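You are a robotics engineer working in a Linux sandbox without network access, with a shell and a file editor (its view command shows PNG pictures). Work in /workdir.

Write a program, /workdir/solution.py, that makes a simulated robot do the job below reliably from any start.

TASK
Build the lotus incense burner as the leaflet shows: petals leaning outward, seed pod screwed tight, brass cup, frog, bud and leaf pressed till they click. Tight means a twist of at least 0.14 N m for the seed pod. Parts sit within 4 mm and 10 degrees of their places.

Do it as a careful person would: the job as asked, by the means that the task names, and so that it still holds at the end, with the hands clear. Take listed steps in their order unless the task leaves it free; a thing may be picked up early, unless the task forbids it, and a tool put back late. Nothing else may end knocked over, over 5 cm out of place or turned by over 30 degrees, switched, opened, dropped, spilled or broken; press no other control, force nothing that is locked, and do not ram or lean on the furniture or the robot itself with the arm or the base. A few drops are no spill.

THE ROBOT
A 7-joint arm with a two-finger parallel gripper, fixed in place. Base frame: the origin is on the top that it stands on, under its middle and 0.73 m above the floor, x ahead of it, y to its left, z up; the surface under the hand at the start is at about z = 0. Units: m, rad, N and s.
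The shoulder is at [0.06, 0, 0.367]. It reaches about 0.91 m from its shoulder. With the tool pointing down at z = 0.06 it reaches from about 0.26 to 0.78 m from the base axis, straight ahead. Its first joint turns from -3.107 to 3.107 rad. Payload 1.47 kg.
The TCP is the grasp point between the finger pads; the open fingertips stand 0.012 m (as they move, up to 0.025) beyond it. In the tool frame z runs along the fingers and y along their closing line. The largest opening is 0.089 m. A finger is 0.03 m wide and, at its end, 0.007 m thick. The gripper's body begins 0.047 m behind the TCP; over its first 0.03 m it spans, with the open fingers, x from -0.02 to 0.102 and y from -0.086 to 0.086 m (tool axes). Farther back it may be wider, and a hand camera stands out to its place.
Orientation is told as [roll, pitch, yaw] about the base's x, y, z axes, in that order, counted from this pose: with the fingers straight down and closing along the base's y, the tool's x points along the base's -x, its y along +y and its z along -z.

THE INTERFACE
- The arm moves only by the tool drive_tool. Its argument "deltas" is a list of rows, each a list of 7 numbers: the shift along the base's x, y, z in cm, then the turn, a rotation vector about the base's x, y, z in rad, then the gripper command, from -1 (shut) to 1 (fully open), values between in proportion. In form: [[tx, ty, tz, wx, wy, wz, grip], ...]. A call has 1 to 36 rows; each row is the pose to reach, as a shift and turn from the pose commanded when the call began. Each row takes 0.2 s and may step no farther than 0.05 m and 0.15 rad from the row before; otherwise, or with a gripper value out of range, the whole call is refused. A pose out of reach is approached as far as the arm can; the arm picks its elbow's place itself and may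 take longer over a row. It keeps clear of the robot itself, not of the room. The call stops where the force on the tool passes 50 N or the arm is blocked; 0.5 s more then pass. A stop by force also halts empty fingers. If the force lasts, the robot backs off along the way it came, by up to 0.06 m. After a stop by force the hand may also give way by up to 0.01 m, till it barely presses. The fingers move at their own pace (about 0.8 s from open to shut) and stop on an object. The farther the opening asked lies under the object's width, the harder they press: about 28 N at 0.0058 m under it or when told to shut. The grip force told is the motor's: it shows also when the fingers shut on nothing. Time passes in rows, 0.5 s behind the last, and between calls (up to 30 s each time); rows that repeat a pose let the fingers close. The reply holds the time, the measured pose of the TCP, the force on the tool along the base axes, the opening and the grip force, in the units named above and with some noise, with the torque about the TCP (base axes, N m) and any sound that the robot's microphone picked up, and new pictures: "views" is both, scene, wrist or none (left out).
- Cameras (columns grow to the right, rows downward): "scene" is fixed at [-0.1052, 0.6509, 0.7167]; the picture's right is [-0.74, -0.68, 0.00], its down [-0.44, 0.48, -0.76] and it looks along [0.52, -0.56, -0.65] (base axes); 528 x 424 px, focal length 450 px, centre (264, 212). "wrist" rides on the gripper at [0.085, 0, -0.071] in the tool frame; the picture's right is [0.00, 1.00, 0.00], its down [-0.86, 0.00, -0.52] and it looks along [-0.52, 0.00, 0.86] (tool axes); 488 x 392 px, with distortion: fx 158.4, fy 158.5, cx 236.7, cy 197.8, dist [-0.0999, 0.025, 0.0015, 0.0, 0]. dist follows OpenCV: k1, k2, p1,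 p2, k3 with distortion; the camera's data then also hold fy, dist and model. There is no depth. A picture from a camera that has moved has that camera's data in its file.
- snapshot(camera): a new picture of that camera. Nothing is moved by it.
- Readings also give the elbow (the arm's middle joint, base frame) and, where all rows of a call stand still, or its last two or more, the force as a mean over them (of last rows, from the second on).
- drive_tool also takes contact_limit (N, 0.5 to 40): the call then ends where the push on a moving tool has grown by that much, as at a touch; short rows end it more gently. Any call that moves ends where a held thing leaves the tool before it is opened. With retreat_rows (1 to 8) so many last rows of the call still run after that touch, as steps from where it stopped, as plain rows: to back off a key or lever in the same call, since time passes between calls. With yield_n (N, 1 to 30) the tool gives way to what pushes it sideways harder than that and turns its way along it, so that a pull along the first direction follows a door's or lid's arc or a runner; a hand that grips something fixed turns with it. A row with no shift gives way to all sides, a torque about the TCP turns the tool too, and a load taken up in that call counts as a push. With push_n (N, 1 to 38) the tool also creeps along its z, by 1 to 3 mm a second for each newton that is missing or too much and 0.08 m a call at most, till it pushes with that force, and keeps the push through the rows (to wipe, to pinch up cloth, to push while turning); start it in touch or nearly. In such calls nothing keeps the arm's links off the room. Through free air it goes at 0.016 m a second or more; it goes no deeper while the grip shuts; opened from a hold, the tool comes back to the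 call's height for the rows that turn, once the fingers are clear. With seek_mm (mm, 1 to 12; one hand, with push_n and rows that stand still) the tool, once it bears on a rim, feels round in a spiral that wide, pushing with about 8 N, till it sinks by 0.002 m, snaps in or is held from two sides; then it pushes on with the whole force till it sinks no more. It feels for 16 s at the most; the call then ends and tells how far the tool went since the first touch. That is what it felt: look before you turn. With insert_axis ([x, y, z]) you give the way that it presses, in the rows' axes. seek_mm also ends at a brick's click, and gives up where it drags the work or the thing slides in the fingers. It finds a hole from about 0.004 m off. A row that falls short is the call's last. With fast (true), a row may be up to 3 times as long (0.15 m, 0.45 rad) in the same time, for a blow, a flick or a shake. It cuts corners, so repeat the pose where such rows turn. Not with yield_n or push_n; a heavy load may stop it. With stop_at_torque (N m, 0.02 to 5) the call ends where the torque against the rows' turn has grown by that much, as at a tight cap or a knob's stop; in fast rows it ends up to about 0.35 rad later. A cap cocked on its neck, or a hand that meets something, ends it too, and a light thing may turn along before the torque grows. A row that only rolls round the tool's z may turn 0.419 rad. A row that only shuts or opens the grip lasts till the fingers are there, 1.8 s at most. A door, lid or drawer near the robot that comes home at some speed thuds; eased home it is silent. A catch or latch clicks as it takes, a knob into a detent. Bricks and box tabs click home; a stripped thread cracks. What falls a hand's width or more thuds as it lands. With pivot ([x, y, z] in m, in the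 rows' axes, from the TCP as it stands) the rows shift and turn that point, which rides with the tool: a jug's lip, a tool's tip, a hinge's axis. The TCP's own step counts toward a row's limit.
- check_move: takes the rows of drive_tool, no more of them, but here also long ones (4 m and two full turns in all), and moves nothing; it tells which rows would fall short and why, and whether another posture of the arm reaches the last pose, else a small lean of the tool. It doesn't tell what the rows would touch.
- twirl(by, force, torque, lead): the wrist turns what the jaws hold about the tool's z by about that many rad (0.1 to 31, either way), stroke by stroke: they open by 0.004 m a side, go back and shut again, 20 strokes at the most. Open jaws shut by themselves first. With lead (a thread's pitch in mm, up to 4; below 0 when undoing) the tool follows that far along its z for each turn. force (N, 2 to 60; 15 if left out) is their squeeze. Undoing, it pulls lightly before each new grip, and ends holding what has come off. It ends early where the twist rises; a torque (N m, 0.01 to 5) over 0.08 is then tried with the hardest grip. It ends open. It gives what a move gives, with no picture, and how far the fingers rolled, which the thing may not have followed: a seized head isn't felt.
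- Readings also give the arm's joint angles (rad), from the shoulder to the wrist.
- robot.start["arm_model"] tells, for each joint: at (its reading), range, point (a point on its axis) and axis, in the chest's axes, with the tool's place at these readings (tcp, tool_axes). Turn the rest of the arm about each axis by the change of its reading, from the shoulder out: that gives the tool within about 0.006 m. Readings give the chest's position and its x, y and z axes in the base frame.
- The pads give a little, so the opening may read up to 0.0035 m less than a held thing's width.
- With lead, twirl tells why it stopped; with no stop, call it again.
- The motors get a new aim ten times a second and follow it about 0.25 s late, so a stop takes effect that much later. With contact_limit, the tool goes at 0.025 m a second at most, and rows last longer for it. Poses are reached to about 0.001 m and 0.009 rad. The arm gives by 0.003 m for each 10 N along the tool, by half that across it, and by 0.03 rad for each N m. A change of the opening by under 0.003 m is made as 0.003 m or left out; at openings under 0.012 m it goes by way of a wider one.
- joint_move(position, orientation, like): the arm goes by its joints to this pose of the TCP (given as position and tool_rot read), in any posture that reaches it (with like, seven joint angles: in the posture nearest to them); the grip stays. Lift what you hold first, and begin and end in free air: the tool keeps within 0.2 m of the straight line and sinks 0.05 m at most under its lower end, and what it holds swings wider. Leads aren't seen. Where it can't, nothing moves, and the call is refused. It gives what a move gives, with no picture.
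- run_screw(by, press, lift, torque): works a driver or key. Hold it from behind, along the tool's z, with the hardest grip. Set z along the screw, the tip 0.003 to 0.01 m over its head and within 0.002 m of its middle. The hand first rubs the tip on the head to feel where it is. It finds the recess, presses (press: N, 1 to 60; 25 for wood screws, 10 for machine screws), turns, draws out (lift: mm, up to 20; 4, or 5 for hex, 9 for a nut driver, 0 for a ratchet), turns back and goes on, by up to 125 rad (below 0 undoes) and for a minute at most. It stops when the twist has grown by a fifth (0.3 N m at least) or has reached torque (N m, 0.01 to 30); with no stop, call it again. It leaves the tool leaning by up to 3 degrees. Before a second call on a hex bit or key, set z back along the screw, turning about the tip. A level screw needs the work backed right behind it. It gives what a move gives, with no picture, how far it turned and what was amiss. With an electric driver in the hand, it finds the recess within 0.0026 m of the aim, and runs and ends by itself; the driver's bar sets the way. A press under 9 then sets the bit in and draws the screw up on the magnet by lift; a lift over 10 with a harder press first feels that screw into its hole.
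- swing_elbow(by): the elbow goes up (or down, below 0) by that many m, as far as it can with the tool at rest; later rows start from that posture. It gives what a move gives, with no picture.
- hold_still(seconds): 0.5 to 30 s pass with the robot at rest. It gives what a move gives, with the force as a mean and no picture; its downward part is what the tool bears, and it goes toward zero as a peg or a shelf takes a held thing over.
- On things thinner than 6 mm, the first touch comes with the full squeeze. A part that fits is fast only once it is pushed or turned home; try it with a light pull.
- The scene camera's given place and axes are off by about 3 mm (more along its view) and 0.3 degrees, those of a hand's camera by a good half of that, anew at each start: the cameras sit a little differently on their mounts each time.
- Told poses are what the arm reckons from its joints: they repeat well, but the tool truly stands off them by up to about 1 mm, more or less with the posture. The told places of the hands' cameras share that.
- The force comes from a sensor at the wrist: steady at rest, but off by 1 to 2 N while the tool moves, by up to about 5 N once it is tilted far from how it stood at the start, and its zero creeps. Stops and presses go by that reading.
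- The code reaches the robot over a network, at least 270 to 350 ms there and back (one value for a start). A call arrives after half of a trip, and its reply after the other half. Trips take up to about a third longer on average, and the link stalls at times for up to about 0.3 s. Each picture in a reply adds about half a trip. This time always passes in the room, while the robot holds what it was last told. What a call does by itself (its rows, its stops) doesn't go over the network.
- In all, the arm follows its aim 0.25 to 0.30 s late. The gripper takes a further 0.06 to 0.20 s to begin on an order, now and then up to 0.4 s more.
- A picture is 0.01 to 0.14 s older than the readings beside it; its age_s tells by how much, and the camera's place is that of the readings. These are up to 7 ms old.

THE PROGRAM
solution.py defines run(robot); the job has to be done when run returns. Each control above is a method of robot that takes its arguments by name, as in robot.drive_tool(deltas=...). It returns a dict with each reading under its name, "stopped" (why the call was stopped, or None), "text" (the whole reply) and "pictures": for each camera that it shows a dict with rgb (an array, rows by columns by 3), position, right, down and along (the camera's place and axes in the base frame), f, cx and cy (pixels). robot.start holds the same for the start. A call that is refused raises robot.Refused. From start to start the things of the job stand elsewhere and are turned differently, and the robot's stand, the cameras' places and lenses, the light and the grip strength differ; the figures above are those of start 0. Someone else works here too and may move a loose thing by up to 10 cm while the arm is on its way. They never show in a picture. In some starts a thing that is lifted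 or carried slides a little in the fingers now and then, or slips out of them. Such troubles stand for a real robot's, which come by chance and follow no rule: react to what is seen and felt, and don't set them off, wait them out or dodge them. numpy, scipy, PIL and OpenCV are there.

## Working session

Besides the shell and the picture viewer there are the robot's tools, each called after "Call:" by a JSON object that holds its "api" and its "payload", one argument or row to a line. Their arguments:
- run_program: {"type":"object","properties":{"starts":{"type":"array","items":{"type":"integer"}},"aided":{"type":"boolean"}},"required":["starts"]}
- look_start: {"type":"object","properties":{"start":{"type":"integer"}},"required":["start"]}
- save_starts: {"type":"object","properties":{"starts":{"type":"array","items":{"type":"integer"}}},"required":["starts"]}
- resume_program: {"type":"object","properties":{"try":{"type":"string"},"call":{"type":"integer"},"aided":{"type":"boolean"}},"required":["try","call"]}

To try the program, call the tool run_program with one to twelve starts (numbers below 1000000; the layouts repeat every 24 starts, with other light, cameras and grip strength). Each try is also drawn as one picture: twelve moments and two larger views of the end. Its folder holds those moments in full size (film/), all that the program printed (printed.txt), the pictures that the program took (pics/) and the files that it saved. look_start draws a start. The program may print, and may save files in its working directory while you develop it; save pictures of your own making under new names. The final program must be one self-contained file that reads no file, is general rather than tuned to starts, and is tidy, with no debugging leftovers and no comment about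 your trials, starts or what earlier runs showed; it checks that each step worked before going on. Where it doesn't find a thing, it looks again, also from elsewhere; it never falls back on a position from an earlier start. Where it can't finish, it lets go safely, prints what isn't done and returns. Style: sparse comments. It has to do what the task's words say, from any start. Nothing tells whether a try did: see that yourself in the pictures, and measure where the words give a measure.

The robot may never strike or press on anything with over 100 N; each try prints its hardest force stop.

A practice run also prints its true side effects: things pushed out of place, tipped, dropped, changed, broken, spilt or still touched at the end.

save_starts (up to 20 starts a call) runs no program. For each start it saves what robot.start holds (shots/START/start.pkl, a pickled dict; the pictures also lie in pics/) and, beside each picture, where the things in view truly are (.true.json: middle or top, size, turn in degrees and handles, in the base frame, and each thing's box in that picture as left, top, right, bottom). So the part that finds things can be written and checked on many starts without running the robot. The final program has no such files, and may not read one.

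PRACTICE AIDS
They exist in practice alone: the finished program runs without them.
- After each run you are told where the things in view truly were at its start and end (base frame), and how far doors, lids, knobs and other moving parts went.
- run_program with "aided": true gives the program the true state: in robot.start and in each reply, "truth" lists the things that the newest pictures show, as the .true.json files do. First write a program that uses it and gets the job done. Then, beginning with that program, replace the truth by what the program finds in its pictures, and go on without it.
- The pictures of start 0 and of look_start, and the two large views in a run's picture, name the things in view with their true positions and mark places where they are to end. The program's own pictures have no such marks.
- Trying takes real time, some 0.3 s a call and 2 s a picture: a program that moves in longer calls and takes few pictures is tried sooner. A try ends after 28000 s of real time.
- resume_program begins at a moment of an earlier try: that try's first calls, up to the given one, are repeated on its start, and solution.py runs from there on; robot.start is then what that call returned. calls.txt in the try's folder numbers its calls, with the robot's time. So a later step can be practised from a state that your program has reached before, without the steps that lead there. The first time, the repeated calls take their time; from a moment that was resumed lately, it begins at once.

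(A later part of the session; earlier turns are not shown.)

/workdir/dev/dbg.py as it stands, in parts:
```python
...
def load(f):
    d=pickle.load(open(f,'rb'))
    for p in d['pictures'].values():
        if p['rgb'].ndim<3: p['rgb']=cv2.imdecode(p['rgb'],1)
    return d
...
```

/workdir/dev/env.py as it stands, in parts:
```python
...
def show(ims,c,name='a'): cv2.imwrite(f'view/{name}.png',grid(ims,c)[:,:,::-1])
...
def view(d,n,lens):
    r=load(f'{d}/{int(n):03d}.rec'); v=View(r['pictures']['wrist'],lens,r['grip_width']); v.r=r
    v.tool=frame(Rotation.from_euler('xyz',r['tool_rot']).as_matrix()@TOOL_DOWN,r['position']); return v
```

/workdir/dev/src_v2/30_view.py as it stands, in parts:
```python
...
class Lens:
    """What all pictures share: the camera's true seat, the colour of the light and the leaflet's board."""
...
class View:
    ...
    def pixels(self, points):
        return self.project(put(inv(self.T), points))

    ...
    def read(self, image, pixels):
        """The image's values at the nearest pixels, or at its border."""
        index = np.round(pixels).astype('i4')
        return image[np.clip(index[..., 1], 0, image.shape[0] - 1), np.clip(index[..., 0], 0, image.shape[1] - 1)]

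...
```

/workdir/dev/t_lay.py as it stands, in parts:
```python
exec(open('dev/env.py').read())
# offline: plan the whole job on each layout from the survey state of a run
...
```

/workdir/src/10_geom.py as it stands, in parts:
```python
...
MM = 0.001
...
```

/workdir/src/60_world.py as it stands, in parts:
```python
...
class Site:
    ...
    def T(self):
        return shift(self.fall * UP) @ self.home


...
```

View /workdir/view/a.png

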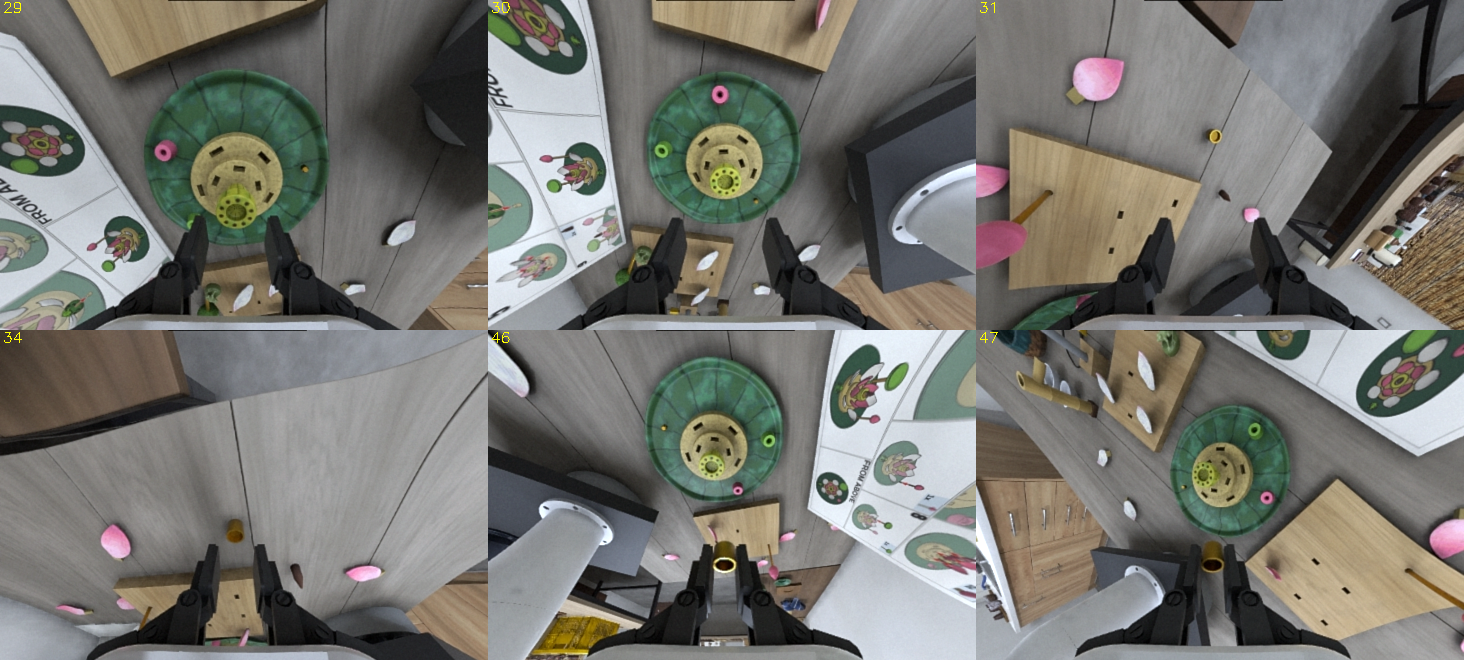

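```bash
cd /workdir && export OMP_NUM_THREADS=1; sed -n '/^#33/,/^#48/p' runs/019_start33/log.txt | cut -c1-100; cat > dev/zoom.py <<'E'
exec(open('dev/env.py').read())
# zoom.py RUN/START x,y,z half_mm n n ... : crops about a world point (mm)
ims=[]; N=int(os.environ.get('N',200))
for a in sys.argv[1:]:
    if '/' in a: d='runs/'+a.replace('/','_start'); continue
    if ',' in a: *P,R=np.array(a.split(','),float)*MM; P=np.array(P); continue
    r=load(f'{d}/{int(a):03d}.rec'); L=Lens(); L.light,L.correction=r['light'],r['corr']; v=view(d,a,L)
    c=v.pixels(P); h=R*v.focal[0]/norm(P-v.T[:3,3]); k=N/2/h; M=np.array([[k,0,N/2-k*c[0]],[0,k,N/2-k*c[1]]])
    im=cv2.warpAffine(np.clip(v.rgb*(140/L.light),0,255).astype('u1'),M,(N,N),flags=cv2.INTER_CUBIC); cv2.putText(im,a,(2,12),0,.45,(255,255,0),1); ims.append(im)
show(ims,min(len(ims),int(os.environ.get('C',8))))
E
python dev/zoom.py 019/33 268,40,85,35 38 39 42 43 44 45 46 47 187,-295,30,28 81 82 84 85 105 106 109 129 182,-308,29,28 69 70 72 73 93 94 96 97
```

```text
#33 c77 t262 brass cup 445,-363,-1 t1 y-119 m0.50 v2
  plan 0.8 dish 268,40,76 t0 y-4 lean 23 23 pad 8,0,23  out 1s
  held #36 w17.7 s0.93 7.4,1.0,22.5 1,5,-3
   #37 h80.5 1.2,-0.1 r 5.8,-1.1 s31 f94 F 1,-0,-0 
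   #38 h30.1 2.6,1.3 r -4.4,1.8 s30 f87 F 1,0,-0 
! #39 c95 advance the brass cup slid in the fingers
  replan 0.2 dish 267,40,76 t0 y-4 lean None 30 pad 7,1,24  out 0s
   #41 h79.9 -0.4,-0.0 r -0.4,0.5 s76 f90 F 0,-1,0 
   #42 h27.9 0.1,0.1 r 0.4,-0.3 s79 f85 F 0,-1,0 
   #43 h12.2 5.7,-1.9 r 3.9,-8.1 s58 f83 F 0,-1,-0 
   #44 h6.4 0.3,-0.1 r -0.4,-0.2 s73 f82 F 0,-1,0 L3
#48 c112 t334 brass cup 261,37,96 t93 y117 m0.57 v2
```

View /workdir/view/a.png

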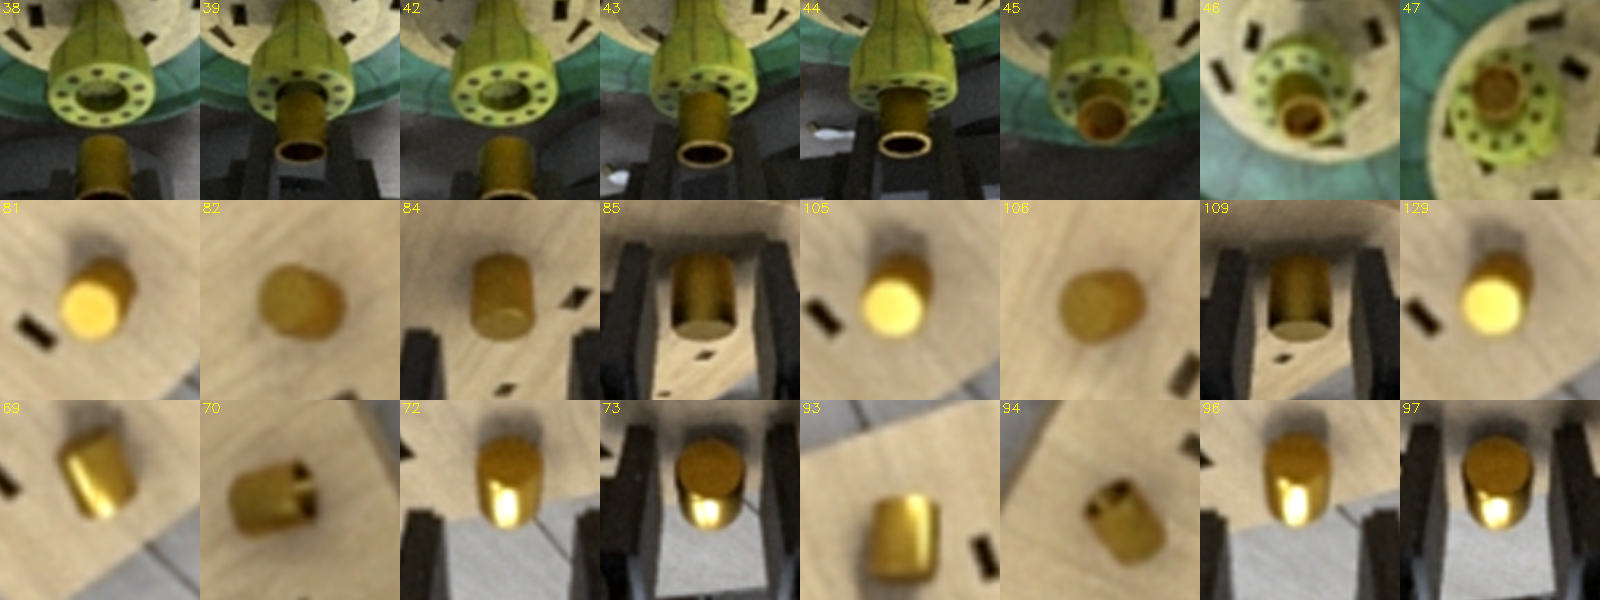

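```bash
cd /workdir && wc -l src/*.py && ls runs | tail -30
```

```text
   100 src/10_geom.py
   116 src/20_shapes.py
   105 src/25_parts.py
   295 src/30_view.py
    84 src/40_chain.py
   259 src/50_hand.py
   270 src/60_world.py
    45 src/65_clutter.py
   256 src/70_plan.py
   152 src/75_scout.py
   228 src/80_skills.py
   160 src/90_run.py
  2070 total
008_start10
009_start10
010_start10
011_start10
012_start24
012_start25
013_start26
013_start28
013_start30
013_start31
013_start33
013_start35
013_start37
013_start38
013_start41
013_start43
013_start44
013_start47
014_start30
015_start30
016_start30
017_start30
017_start31
018_start30
018_start31
018_start33
019_start30
019_start31
019_start33
019_start34
```

```bash
cd /workdir && cat src/10_geom.py src/20_shapes.py src/25_parts.py
```

```text
"""Builds the lotus incense burner in the leaflet's order, guided by the wrist camera and by touch."""
from contextlib import suppress
from copy import copy

import cv2
import numpy as np
from numpy.linalg import inv, norm
from scipy import ndimage
from scipy.interpolate import CubicSpline
from scipy.spatial import ConvexHull, cKDTree
from scipy.spatial.transform import Rotation

MM = 0.001
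DEG = np.pi / 180
UP = np.array([0.0, 0.0, 1.0])
LEVEL = 1 - UP
TOOL_DOWN = np.diag([-1.0, 1.0, -1.0])


class Setback(Exception):
    """A step did not work out and has to be looked at anew."""


# ---------------------------------------------------------------- geometry

def unit(v):
    return v / (norm(v, axis=-1, keepdims=True) + 1e-12)


def pose(turn=(0, 0, 0), at=(0, 0, 0)):
    """4x4 poses from rotation vectors and positions; both broadcast."""
    turn, at = np.broadcast_arrays(np.asarray(turn, float), np.asarray(at, float))
    T = np.zeros(turn.shape[:-1] + (4, 4))
    T[..., :3, :3] = Rotation.from_rotvec(turn.reshape(-1, 3).copy()).as_matrix().reshape(turn.shape + (3,))
    T[..., :3, 3] = at
    T[..., 3, 3] = 1
    return T


def frame(axes, at):
    return pose(Rotation.from_matrix(axes).as_rotvec(), at)


def shift(*v):
    return pose(at=np.squeeze(v))


def yawed(angle):
    return pose(np.multiply.outer(angle, (0, 0, 1.0)))


def pitched(angle):
    return pose(np.multiply.outer(angle, (0, 1.0, 0)))


def rotvec(T):
    return Rotation.from_matrix(T[..., :3, :3].reshape(-1, 3, 3)).as_rotvec().reshape(T.shape[:-2] + (3,))


def put(T, points):
    points = np.asarray(points, float)
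    if T.ndim == 2:
        return points @ T[:3, :3].T + T[:3, 3]
    return points @ np.swapaxes(T[..., :3, :3], -1, -2) + T[..., None, :3, 3]


def about(point, turn):
    return pose(turn, point) @ shift(-np.asarray(point))


def between(A, B, share):
    T = pose(np.multiply.outer(share, rotvec(B @ inv(A)))) @ A
    T[..., :3, 3] = A[:3, 3] + np.multiply.outer(share, B[:3, 3] - A[:3, 3])
    return T


def gap(A, B):
    return norm(A[:3, 3] - B[:3, 3]), norm(rotvec(A @ inv(B)))


def tilt_of(T):
    return np.arccos(np.clip(T[..., 2, 2], -1, 1))


def heading(v):
    return np.arctan2(v[..., 1], v[..., 0])


def polar(angle, radius=1.0, z=0.0):
    return np.stack(np.broadcast_arrays(radius * np.cos(angle), radius * np.sin(angle), z), -1)


def lattice(*axes):
    return np.stack(np.meshgrid(*axes, indexing='ij'), -1).reshape(-1, len(axes))


def thinned(points, step):
    return points[np.unique(np.round(points / step).astype(int) @ (1 << 40, 1 << 20, 1), return_index=True)[1]]


# ---------------------------------------------------------------- shapes (sizes given in mm)

def lathe(profile, sides=32, step=2.0, at=(0, 0)):
    """Mesh of rings from (radius, height) pairs that run from the bottom upward."""
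    profile = np.array(profile, float)
    rings = np.vstack([profile[:1]] + [np.linspace(a, b, int(np.ceil(norm(b - a) / step)) + 1)[1:]
                                       for a, b in zip(profile, profile[1:])])
    radius = np.maximum(rings[:, :1], 0.01) * (1 + (np.pi / sides) ** 2 / 3)
    return (polar(np.arange(sides) * 2 * np.pi / sides, radius, rings[:, 1:]) + (*at, 0)) * MM


def slab(thick, wide, low, high, counts=(3, 7, 7), bevel=0.4):
    x, y = thick / 2, wide / 2
    half = np.vstack([np.linspace((x, bevel - y), (x, y - bevel), counts[1] + 1),
                      np.linspace((x - bevel, y), (bevel - x, y), counts[0] + 1)])
    ring = np.vstack([half, -half])
    inset = ring * (1 - bevel / x, 1 - bevel / y)
    rings = [ring * 0.01, inset] + [ring] * (counts[2] + 1) + [inset, ring * 0.01]
    heights = np.r_[low, low, np.linspace(low + bevel, high - bevel, counts[2] + 1), high, high]
    return np.array([np.c_[r, np.full(len(r), z)] for r, z in zip(rings, heights)]) * MM


def egg(centre, radii, pitch=0.0):
    angles = np.linspace(0, np.pi, 11)
    ball = lathe(np.c_[np.sin(angles), -np.cos(angles)], 16)
    return put(shift(np.multiply(centre, MM)) @ pitched(pitch * DEG), ball * radii)


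def blade(lean, length, bow, half_width, hollow, thick):
    """A petal's blade, from tables along its length; it leans toward +x."""
    s = np.r_[0, np.linspace(0, 1, 29), 1]
    stations = (0, 0.07, 0.2, 0.4, 0.6, 0.8, 0.93, 1)
    bow, half_width, hollow, thick = (CubicSpline(stations, row)(s)[:, None]
                                      for row in (bow, half_width, hollow, thick))
    around, ends = (np.arange(28) + 0.5) * np.pi / 14, np.r_[0.02, np.ones(29), 0.02][:, None]
    across, side = np.sin(around) * ends, np.sign(np.cos(around)) * np.abs(np.cos(around)) ** 0.6 * ends
    along = length[0] + (length[1] - length[0]) * s[:, None] + 0 * across
    mesh = np.stack([bow - hollow * across ** 2 + thick / 2 * side, half_width * across, along], -1)
    return put(pitched(lean * DEG), mesh * MM)


def spots(faces, count):
    """An even choice of faces (middle, normal, area, paint), each standing for the area around it."""
    keys = np.hstack([faces[:, :3] / np.sqrt(faces[:, 6].sum()), 0.12 * faces[:, 3:6]])
    far, owner, chosen = np.full(len(faces), np.inf), np.zeros(len(faces), int), []
    for k in range(count):
        chosen.append(far.argmax())
        new = norm(keys - keys[chosen[-1]], axis=1)
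        owner[new < far], far = k, np.minimum(far, new)
    area = np.bincount(owner, faces[:, 6], count)
    mean = np.stack([np.bincount(owner, faces[:, 6] * column, count) for column in faces[:, :6].T], 1)
    return np.c_[mean / (area[:, None] + 1e-12), area / 2, faces[chosen, 7]]


class Shape:
    """Ring meshes, each with its paint; marks are painted or sharp edges on upward faces, with outward normals."""

    def __init__(self, *pieces, marks=None, lowest=-1.0, tint=None):
        self.lowest, self.paints = lowest, [paint for _, paint in pieces]
        self.meshes = [mesh for mesh, _ in pieces]
        edges, faces = [], []
        for mesh, paint in pieces:
            beside = np.roll(mesh, -1, 1)
            area = np.cross(beside[:-1] - mesh[1:], beside[1:] - mesh[:-1])
            normal = unit(area * 1e6)
            for a, b, left, right in ((mesh[1:-1], beside[1:-1], normal[:-1], normal[1:]),
                                      (mesh[:-1], mesh[1:], np.roll(normal, 1, 1), normal)):
                edges.append(np.stack([(a + b) / 2, b - a, left, right], -2).reshape(-1, 4, 3))
            middle = (mesh[:-1] + mesh[1:] + beside[:-1] + beside[1:]) / 4
            faces.append(np.dstack([middle, normal, norm(area, axis=-1), np.full(area.shape[:2], paint)]))
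        self.middle, self.span, self.left, self.right = np.vstack(edges).transpose(1, 0, 2)
        self.spots = np.vstack([spots(f.reshape(-1, 8), 70 if i == 0 else 30) for i, f in enumerate(faces)])
        self.spots[70:, 6] *= 2
        if tint:
            paint, low, high = tint
            self.spots[:70, 7][(self.spots[:70, 2] > low * MM) & (self.spots[:70, 2] < high * MM)] = paint
            self.paints.append(paint)
        self.points = thinned(np.vstack([mesh.reshape(-1, 3) for mesh in self.meshes]), 1.5 * MM)
        self.centre = (self.points.min(0) + self.points.max(0)) / 2
        self.hull = self.points[ConvexHull(self.points).vertices]
        self.size = norm(self.points - self.centre, axis=1).max()
        self.marks = np.zeros((0, 2, 3)) if marks is None else np.array(marks)

    def draw(self, view, T, mask, corner=0, zoom=1):
        for mesh in self.meshes:
            rings = np.round((view.pixels(put(T, mesh)) - corner) * zoom * 16).astype('i4')
            for i in range(len(rings) - 1):
                cv2.fillConvexPoly(mask, cv2.convexHull(rings[i:i + 2].reshape(-1, 2)), 1, shift=4)
        return mask

    def outline(self, view, T):
        """Points on the visible edges, their outward directions in the picture and their weights."""
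        eye = put(inv(T), view.T[:3, 3])
        rays = unit(self.middle - eye)
        left, right = (self.left * rays).sum(1), (self.right * rays).sum(1)
        i = np.flatnonzero((left * right < 0) & (self.middle[:, 2] > self.lowest))
        outward = unit(np.abs(right[i, None]) * self.left[i] + np.abs(left[i, None]) * self.right[i])
        along = unit(np.cross(rays[i], outward))
        length = np.abs((self.span[i] * along).sum(1))
        marks = self.marks[unit(eye - self.marks[:, 0])[:, 2] > 0.45]
        points, outward = np.vstack([self.middle[i], marks[:, 0]]), np.vstack([outward, marks[:, 1]])
        along, length = np.vstack([along, np.cross(UP, marks[:, 1])]), np.r_[length, np.full(len(marks), 3 * MM)]
        at, ahead, out = (view.pixels(put(T, points + 1e-4 * d)) for d in (0, along, outward))
        weight = length * norm(ahead - at, axis=1) * 1e4
        normal = unit((ahead - at)[:, ::-1] * (1, -1))
        normal *= np.sign((normal * (out - at)).sum(1))[:, None]
        keep = (weight > 0.1) & view.inside(at, 5)
        if keep.any():
            corner = at[keep].min(0) - 4
            size = ((at[keep].max(0) + 4 - corner) * 3).astype(int)
            mask = self.draw(view, T, np.zeros(size[::-1], 'u1'), corner, 3)
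            beyond = np.clip(np.round((at + normal - corner) * 3).astype(int), 0, size - 1)
            keep[:len(i)] &= mask[beyond[:len(i), 1], beyond[:len(i), 0]] == 0
        return points[keep], normal[keep], np.minimum(weight[keep], 2.5) / 2


# ---------------------------------------------------------------- the parts

TOP, WOOD, GLAZE, KHAKI, WHITE, PINK, PALE, BRASS, LIME, MOSS, GREEN, BROWN = range(12)
# Hue and its tolerance in degrees, range of saturation, range of brightness; all against the table top.
PAINTS = {TOP: (0, 90, 0, 0.05, -0.5, 0.25), WOOD: (-63, 5, 0.17, 0.33, -0.5, 0.5),
          GLAZE: (-157, 9, 0.2, 0.6, -0.7, 0.5), KHAKI: (-80, 3, 0.17, 0.45, -0.7, 0.6),
          WHITE: (90, 90, 0, 0.12, 0.36, 2), PINK: (23, 14, 0.2, 0.9, -0.8, 2), PALE: (40, 55, 0.08, 0.7, -0.5, 2),
          BRASS: (-72, 8, 0.42, 2, -1.7, 1), LIME: (-95, 4, 0.35, 2, -0.9, 0.8),
          MOSS: (-113, 6, 0.22, 0.5, -0.9, 0.5), GREEN: (-122, 6, 0.45, 1.2, -0.9, 0.6),
          BROWN: (-23, 10, 0.11, 0.36, -2, -0.4)}
RACK_TOP = 20 * MM
TAB = 13 * MM
PINK_SEATS = yawed((180 + 72 * np.arange(5)) * DEG) @ shift(25.5 * MM, 0, 41 * MM)
WHITE_SEATS = yawed(72 * np.arange(5) * DEG) @ shift(46 * MM, 0, 27 * MM)
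GREEN_SOCKET, PINK_SOCKET, PEG = (76.05, 55.25), (76.05, -55.25), (-88, 0)


def ring_marks(at, radius, z, count):
    outward = polar(np.arange(count) * 2 * np.pi / count)
    return list(np.stack([(outward * radius + (*at, z)) * MM, outward], 1))


def slot_marks(seats, width):
    edge = [((s * 3, u * width, 0), (s, 0, 0)) for s in (1, -1) for u in np.linspace(-0.33, 0.33, 5)]
    edge += [((u, s * width / 2, 0), (0, s, 0)) for s in (1, -1) for u in (-0.8, 0.8)]
    return [(put(T, np.multiply(at, MM)), T[:3, :3] @ out) for T in seats for at, out in edge]


def socket(at):
    return lathe([(11.5, 13), (9.8, 24.5), (9.3, 25), (0, 25)], 24, at=at)


HUB = Shape((lathe([(57.1, 14), (57.1, 25.5), (56.6, 26.5), (55.6, 27), (35, 27), (35, 39.5), (34.5, 40.5),
                    (33.5, 41), (3.8, 41), (3.8, 55), (0, 55)], 96), KHAKI),
            (socket(GREEN_SOCKET), GREEN), (socket(PINK_SOCKET), PINK),
            marks=slot_marks(PINK_SEATS, 12) + slot_marks(WHITE_SEATS, 16)
            + ring_marks(GREEN_SOCKET, 3.8, 25, 8) + ring_marks(PINK_SOCKET, 3.8, 25, 8), lowest=16.5 * MM)
DISH = Shape((lathe([(116, 0), (120, 14), (114, 15), (100, 11), (58, 10)], 120, 4), GLAZE),
             *zip(HUB.meshes, (KHAKI, GREEN, PINK)), (lathe([(2.9, 10), (2.9, 20), (0, 20)], 8, at=PEG), BRASS))
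PINK_SLOTS = pose(at=np.array([(-75, -68, 20), (-75, 0, 20), (-75, 68, 20), (-5, -34, 20), (-5, 34, 20)]) * MM)
WHITE_SLOTS = pose(at=np.array([(-75, -74, 20), (-75, 0, 20), (-75, 74, 20), (0, -37, 20), (0, 37, 20)]) * MM)
PINK_HOLE, WHITE_HOLE = (75, -50), (80, 70)
PINK_RACK, WHITE_RACK = (Shape((slab(210, 220, 0, 20, (70, 70, 4)), WOOD), lowest=15 * MM,
                               marks=slot_marks(slots, width) + ring_marks(hole, 3.8, 20, 8))
                         for slots, width, hole in ((PINK_SLOTS, 12, PINK_HOLE), (WHITE_SLOTS, 16, WHITE_HOLE)))
PLATE = Shape((slab(280, 350, 0, 100) + (0, 0.04, 0), TOP))
LEAFLET = Shape((put(pitched(28.5 * DEG), slab(3, 420, 0, 301, (1, 50, 40))), WHITE))


class Kind:
    """A sort of part. Its z points up in the finished burner.

    holds are (x, z, width across y) of the places to grip it: the first to fit it, the second only to turn it over.
    lies are the tilts at which it rests; stem is how deep it stands in a rack.
    """

    def __init__(self, name, shape, holds, lies, stem=0.0, spins=True, round=True):
        self.name, self.shape, self.spins, self.round = name, shape, spins, round and spins
        self.holds = [(np.array([x, 0, z]) * MM, width * MM) for x, z, width in holds]
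        self.hold, self.stem, self.lies = self.holds[0][0], stem * MM, np.multiply(lies, DEG)
        self.heart = shape.meshes[0].reshape(-1, 3).mean(0)

    def resting(self, tilt, height=0.0):
        """Its pose at that tilt on a flat top, with the heart over the origin."""
        T = pitched(tilt) @ shift(-self.heart)
        return shift(0, 0, height - put(T, self.shape.hull)[:, 2].min()) @ T

    def rests(self, height):
        """Its poses at rest at that height, the commonest first; a stem or tab may stand in a hole."""
        standing = [self.resting(0, height - self.stem)] if self.stem and height else []
        return standing + [self.resting(tilt, height) for tilt in self.lies]


PINK_PETAL = Kind('pink petal', Shape(
    (blade(22.5, (-1.6, 53.1), (-0.3, 0.9, 2.5, 3.7, 3.4, 1.5, -0.4, -1.7), (5.7, 9.7, 14.6, 17.4, 15, 9.3, 4.4, 1.2),
           (0.4, 1.4, 3.5, 4.9, 3.4, 1.1, 0.2, 0), (4.9, 4.8, 4.7, 4.5, 4.2, 3.9, 3.6, 1.7)), PINK),
    (slab(5.7, 11.75, -13, 0.4), KHAKI), tint=(PALE, -5, 22)),
    [(6.8, 19, 34), (0, -8.5, 11.7)], (69, -113), 12.4, spins=False)
WHITE_PETAL = Kind('white petal', Shape(
    (blade(39, (-2.1, 58.4), (0.1, 1.5, 3.8, 6.1, 6.5, 4.7, 2.3, 0.5), (7.2, 12.3, 18.2, 22.8, 21.8, 14.2, 6.7, 1.5),
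           (0.5, 1.9, 4.8, 7.9, 6.2, 1.7, 0.2, 0), (4.9, 4.9, 4.8, 4.7, 4.5, 4.3, 4.2, 2.1)), WHITE),
    (slab(5.8, 15.7, -13, 0.5), KHAKI), tint=(PALE, 40, 50)),
    [(15.5, 21.3, 45.5), (0, -8.5, 15.7)], (51.5, -128), 12.4, spins=False)
POD = Kind('seed pod', Shape(
    (lathe([(0, 0), (10.4, 0), (11.6, 13), (18.6, 27.3), (18.6, 41.1), (18.1, 41.8), (9.2, 41.8), (9.2, 28), (0, 28)],
           40), LIME), marks=ring_marks((0, 0), 9.2, 41.8, 16)), [(0, 35, 37), (0, 7, 22.5)], (0, 73, 180))
CUP = Kind('brass cup', Shape(
    (lathe([(0, 0), (7.6, 0), (8, 0.6), (8.4, 16.5), (9.1, 17.5), (9.1, 18.6), (8.8, 19), (7, 19), (7, 3), (0, 3)],
           step=1.5), BRASS),
    marks=ring_marks((0, 0), 7, 19, 14)), [(0, 15, 18), (0, 4, 17.5)], (0, 90, 180))
CONE = Kind('incense cone', Shape(
    (lathe([(0, 0), (6.2, 0), (5.9, 18.6), (3.3, 26.9), (1, 33.5), (0, 34)], 24, 1.5), BROWN)), [(0, 16, 12)], (0, 90))
FROG = Kind('frog', Shape(
    (lathe([(0, 0), (15.9, 0), (17, 1.7), (17, 11), (15.5, 13.5), (0, 14)], 40), MOSS),
    (egg((-1.9, 0, 23), (13.7, 7.1, 6.5), -27), MOSS), (egg((7.5, 0, 29.5), (7, 5.3, 3.2), -10), MOSS),
    *[(egg((-3.5, y, 19), (7, 3, 4.2), -25), MOSS) for y in (8.7, -8.7)]), [(0, 8, 34)], (0, 100, -100), round=False)
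BUD = Kind('bud', Shape(
    (lathe([(0, 87.5), (7.7, 88.2), (11.9, 92.8), (13.1, 99.5), (12, 105.9), (8.8, 114.1), (1.4, 123), (0, 123.2)]),
     PINK), (lathe([(0, 0), (2.3, 0), (3, 87.5)], 16, 2.5), BRASS)), [(0, 99, 26), (0, 55, 5.6)], (84,), 17)
LEAF = Kind('leaf', Shape(
    (lathe([(0, 74.6), (3.7, 74.6), (22.4, 79.6), (26.9, 83), (27.2, 88), (26.5, 91), (0, 90)], 48), GREEN),
    (lathe([(0, 0), (2.7, 0), (3.1, 9), (3.7, 74.6)], 16, 2.5), BRASS)),
    [(0, 86, 54), (0, 45, 6.8)], (74, 180), 17)
```

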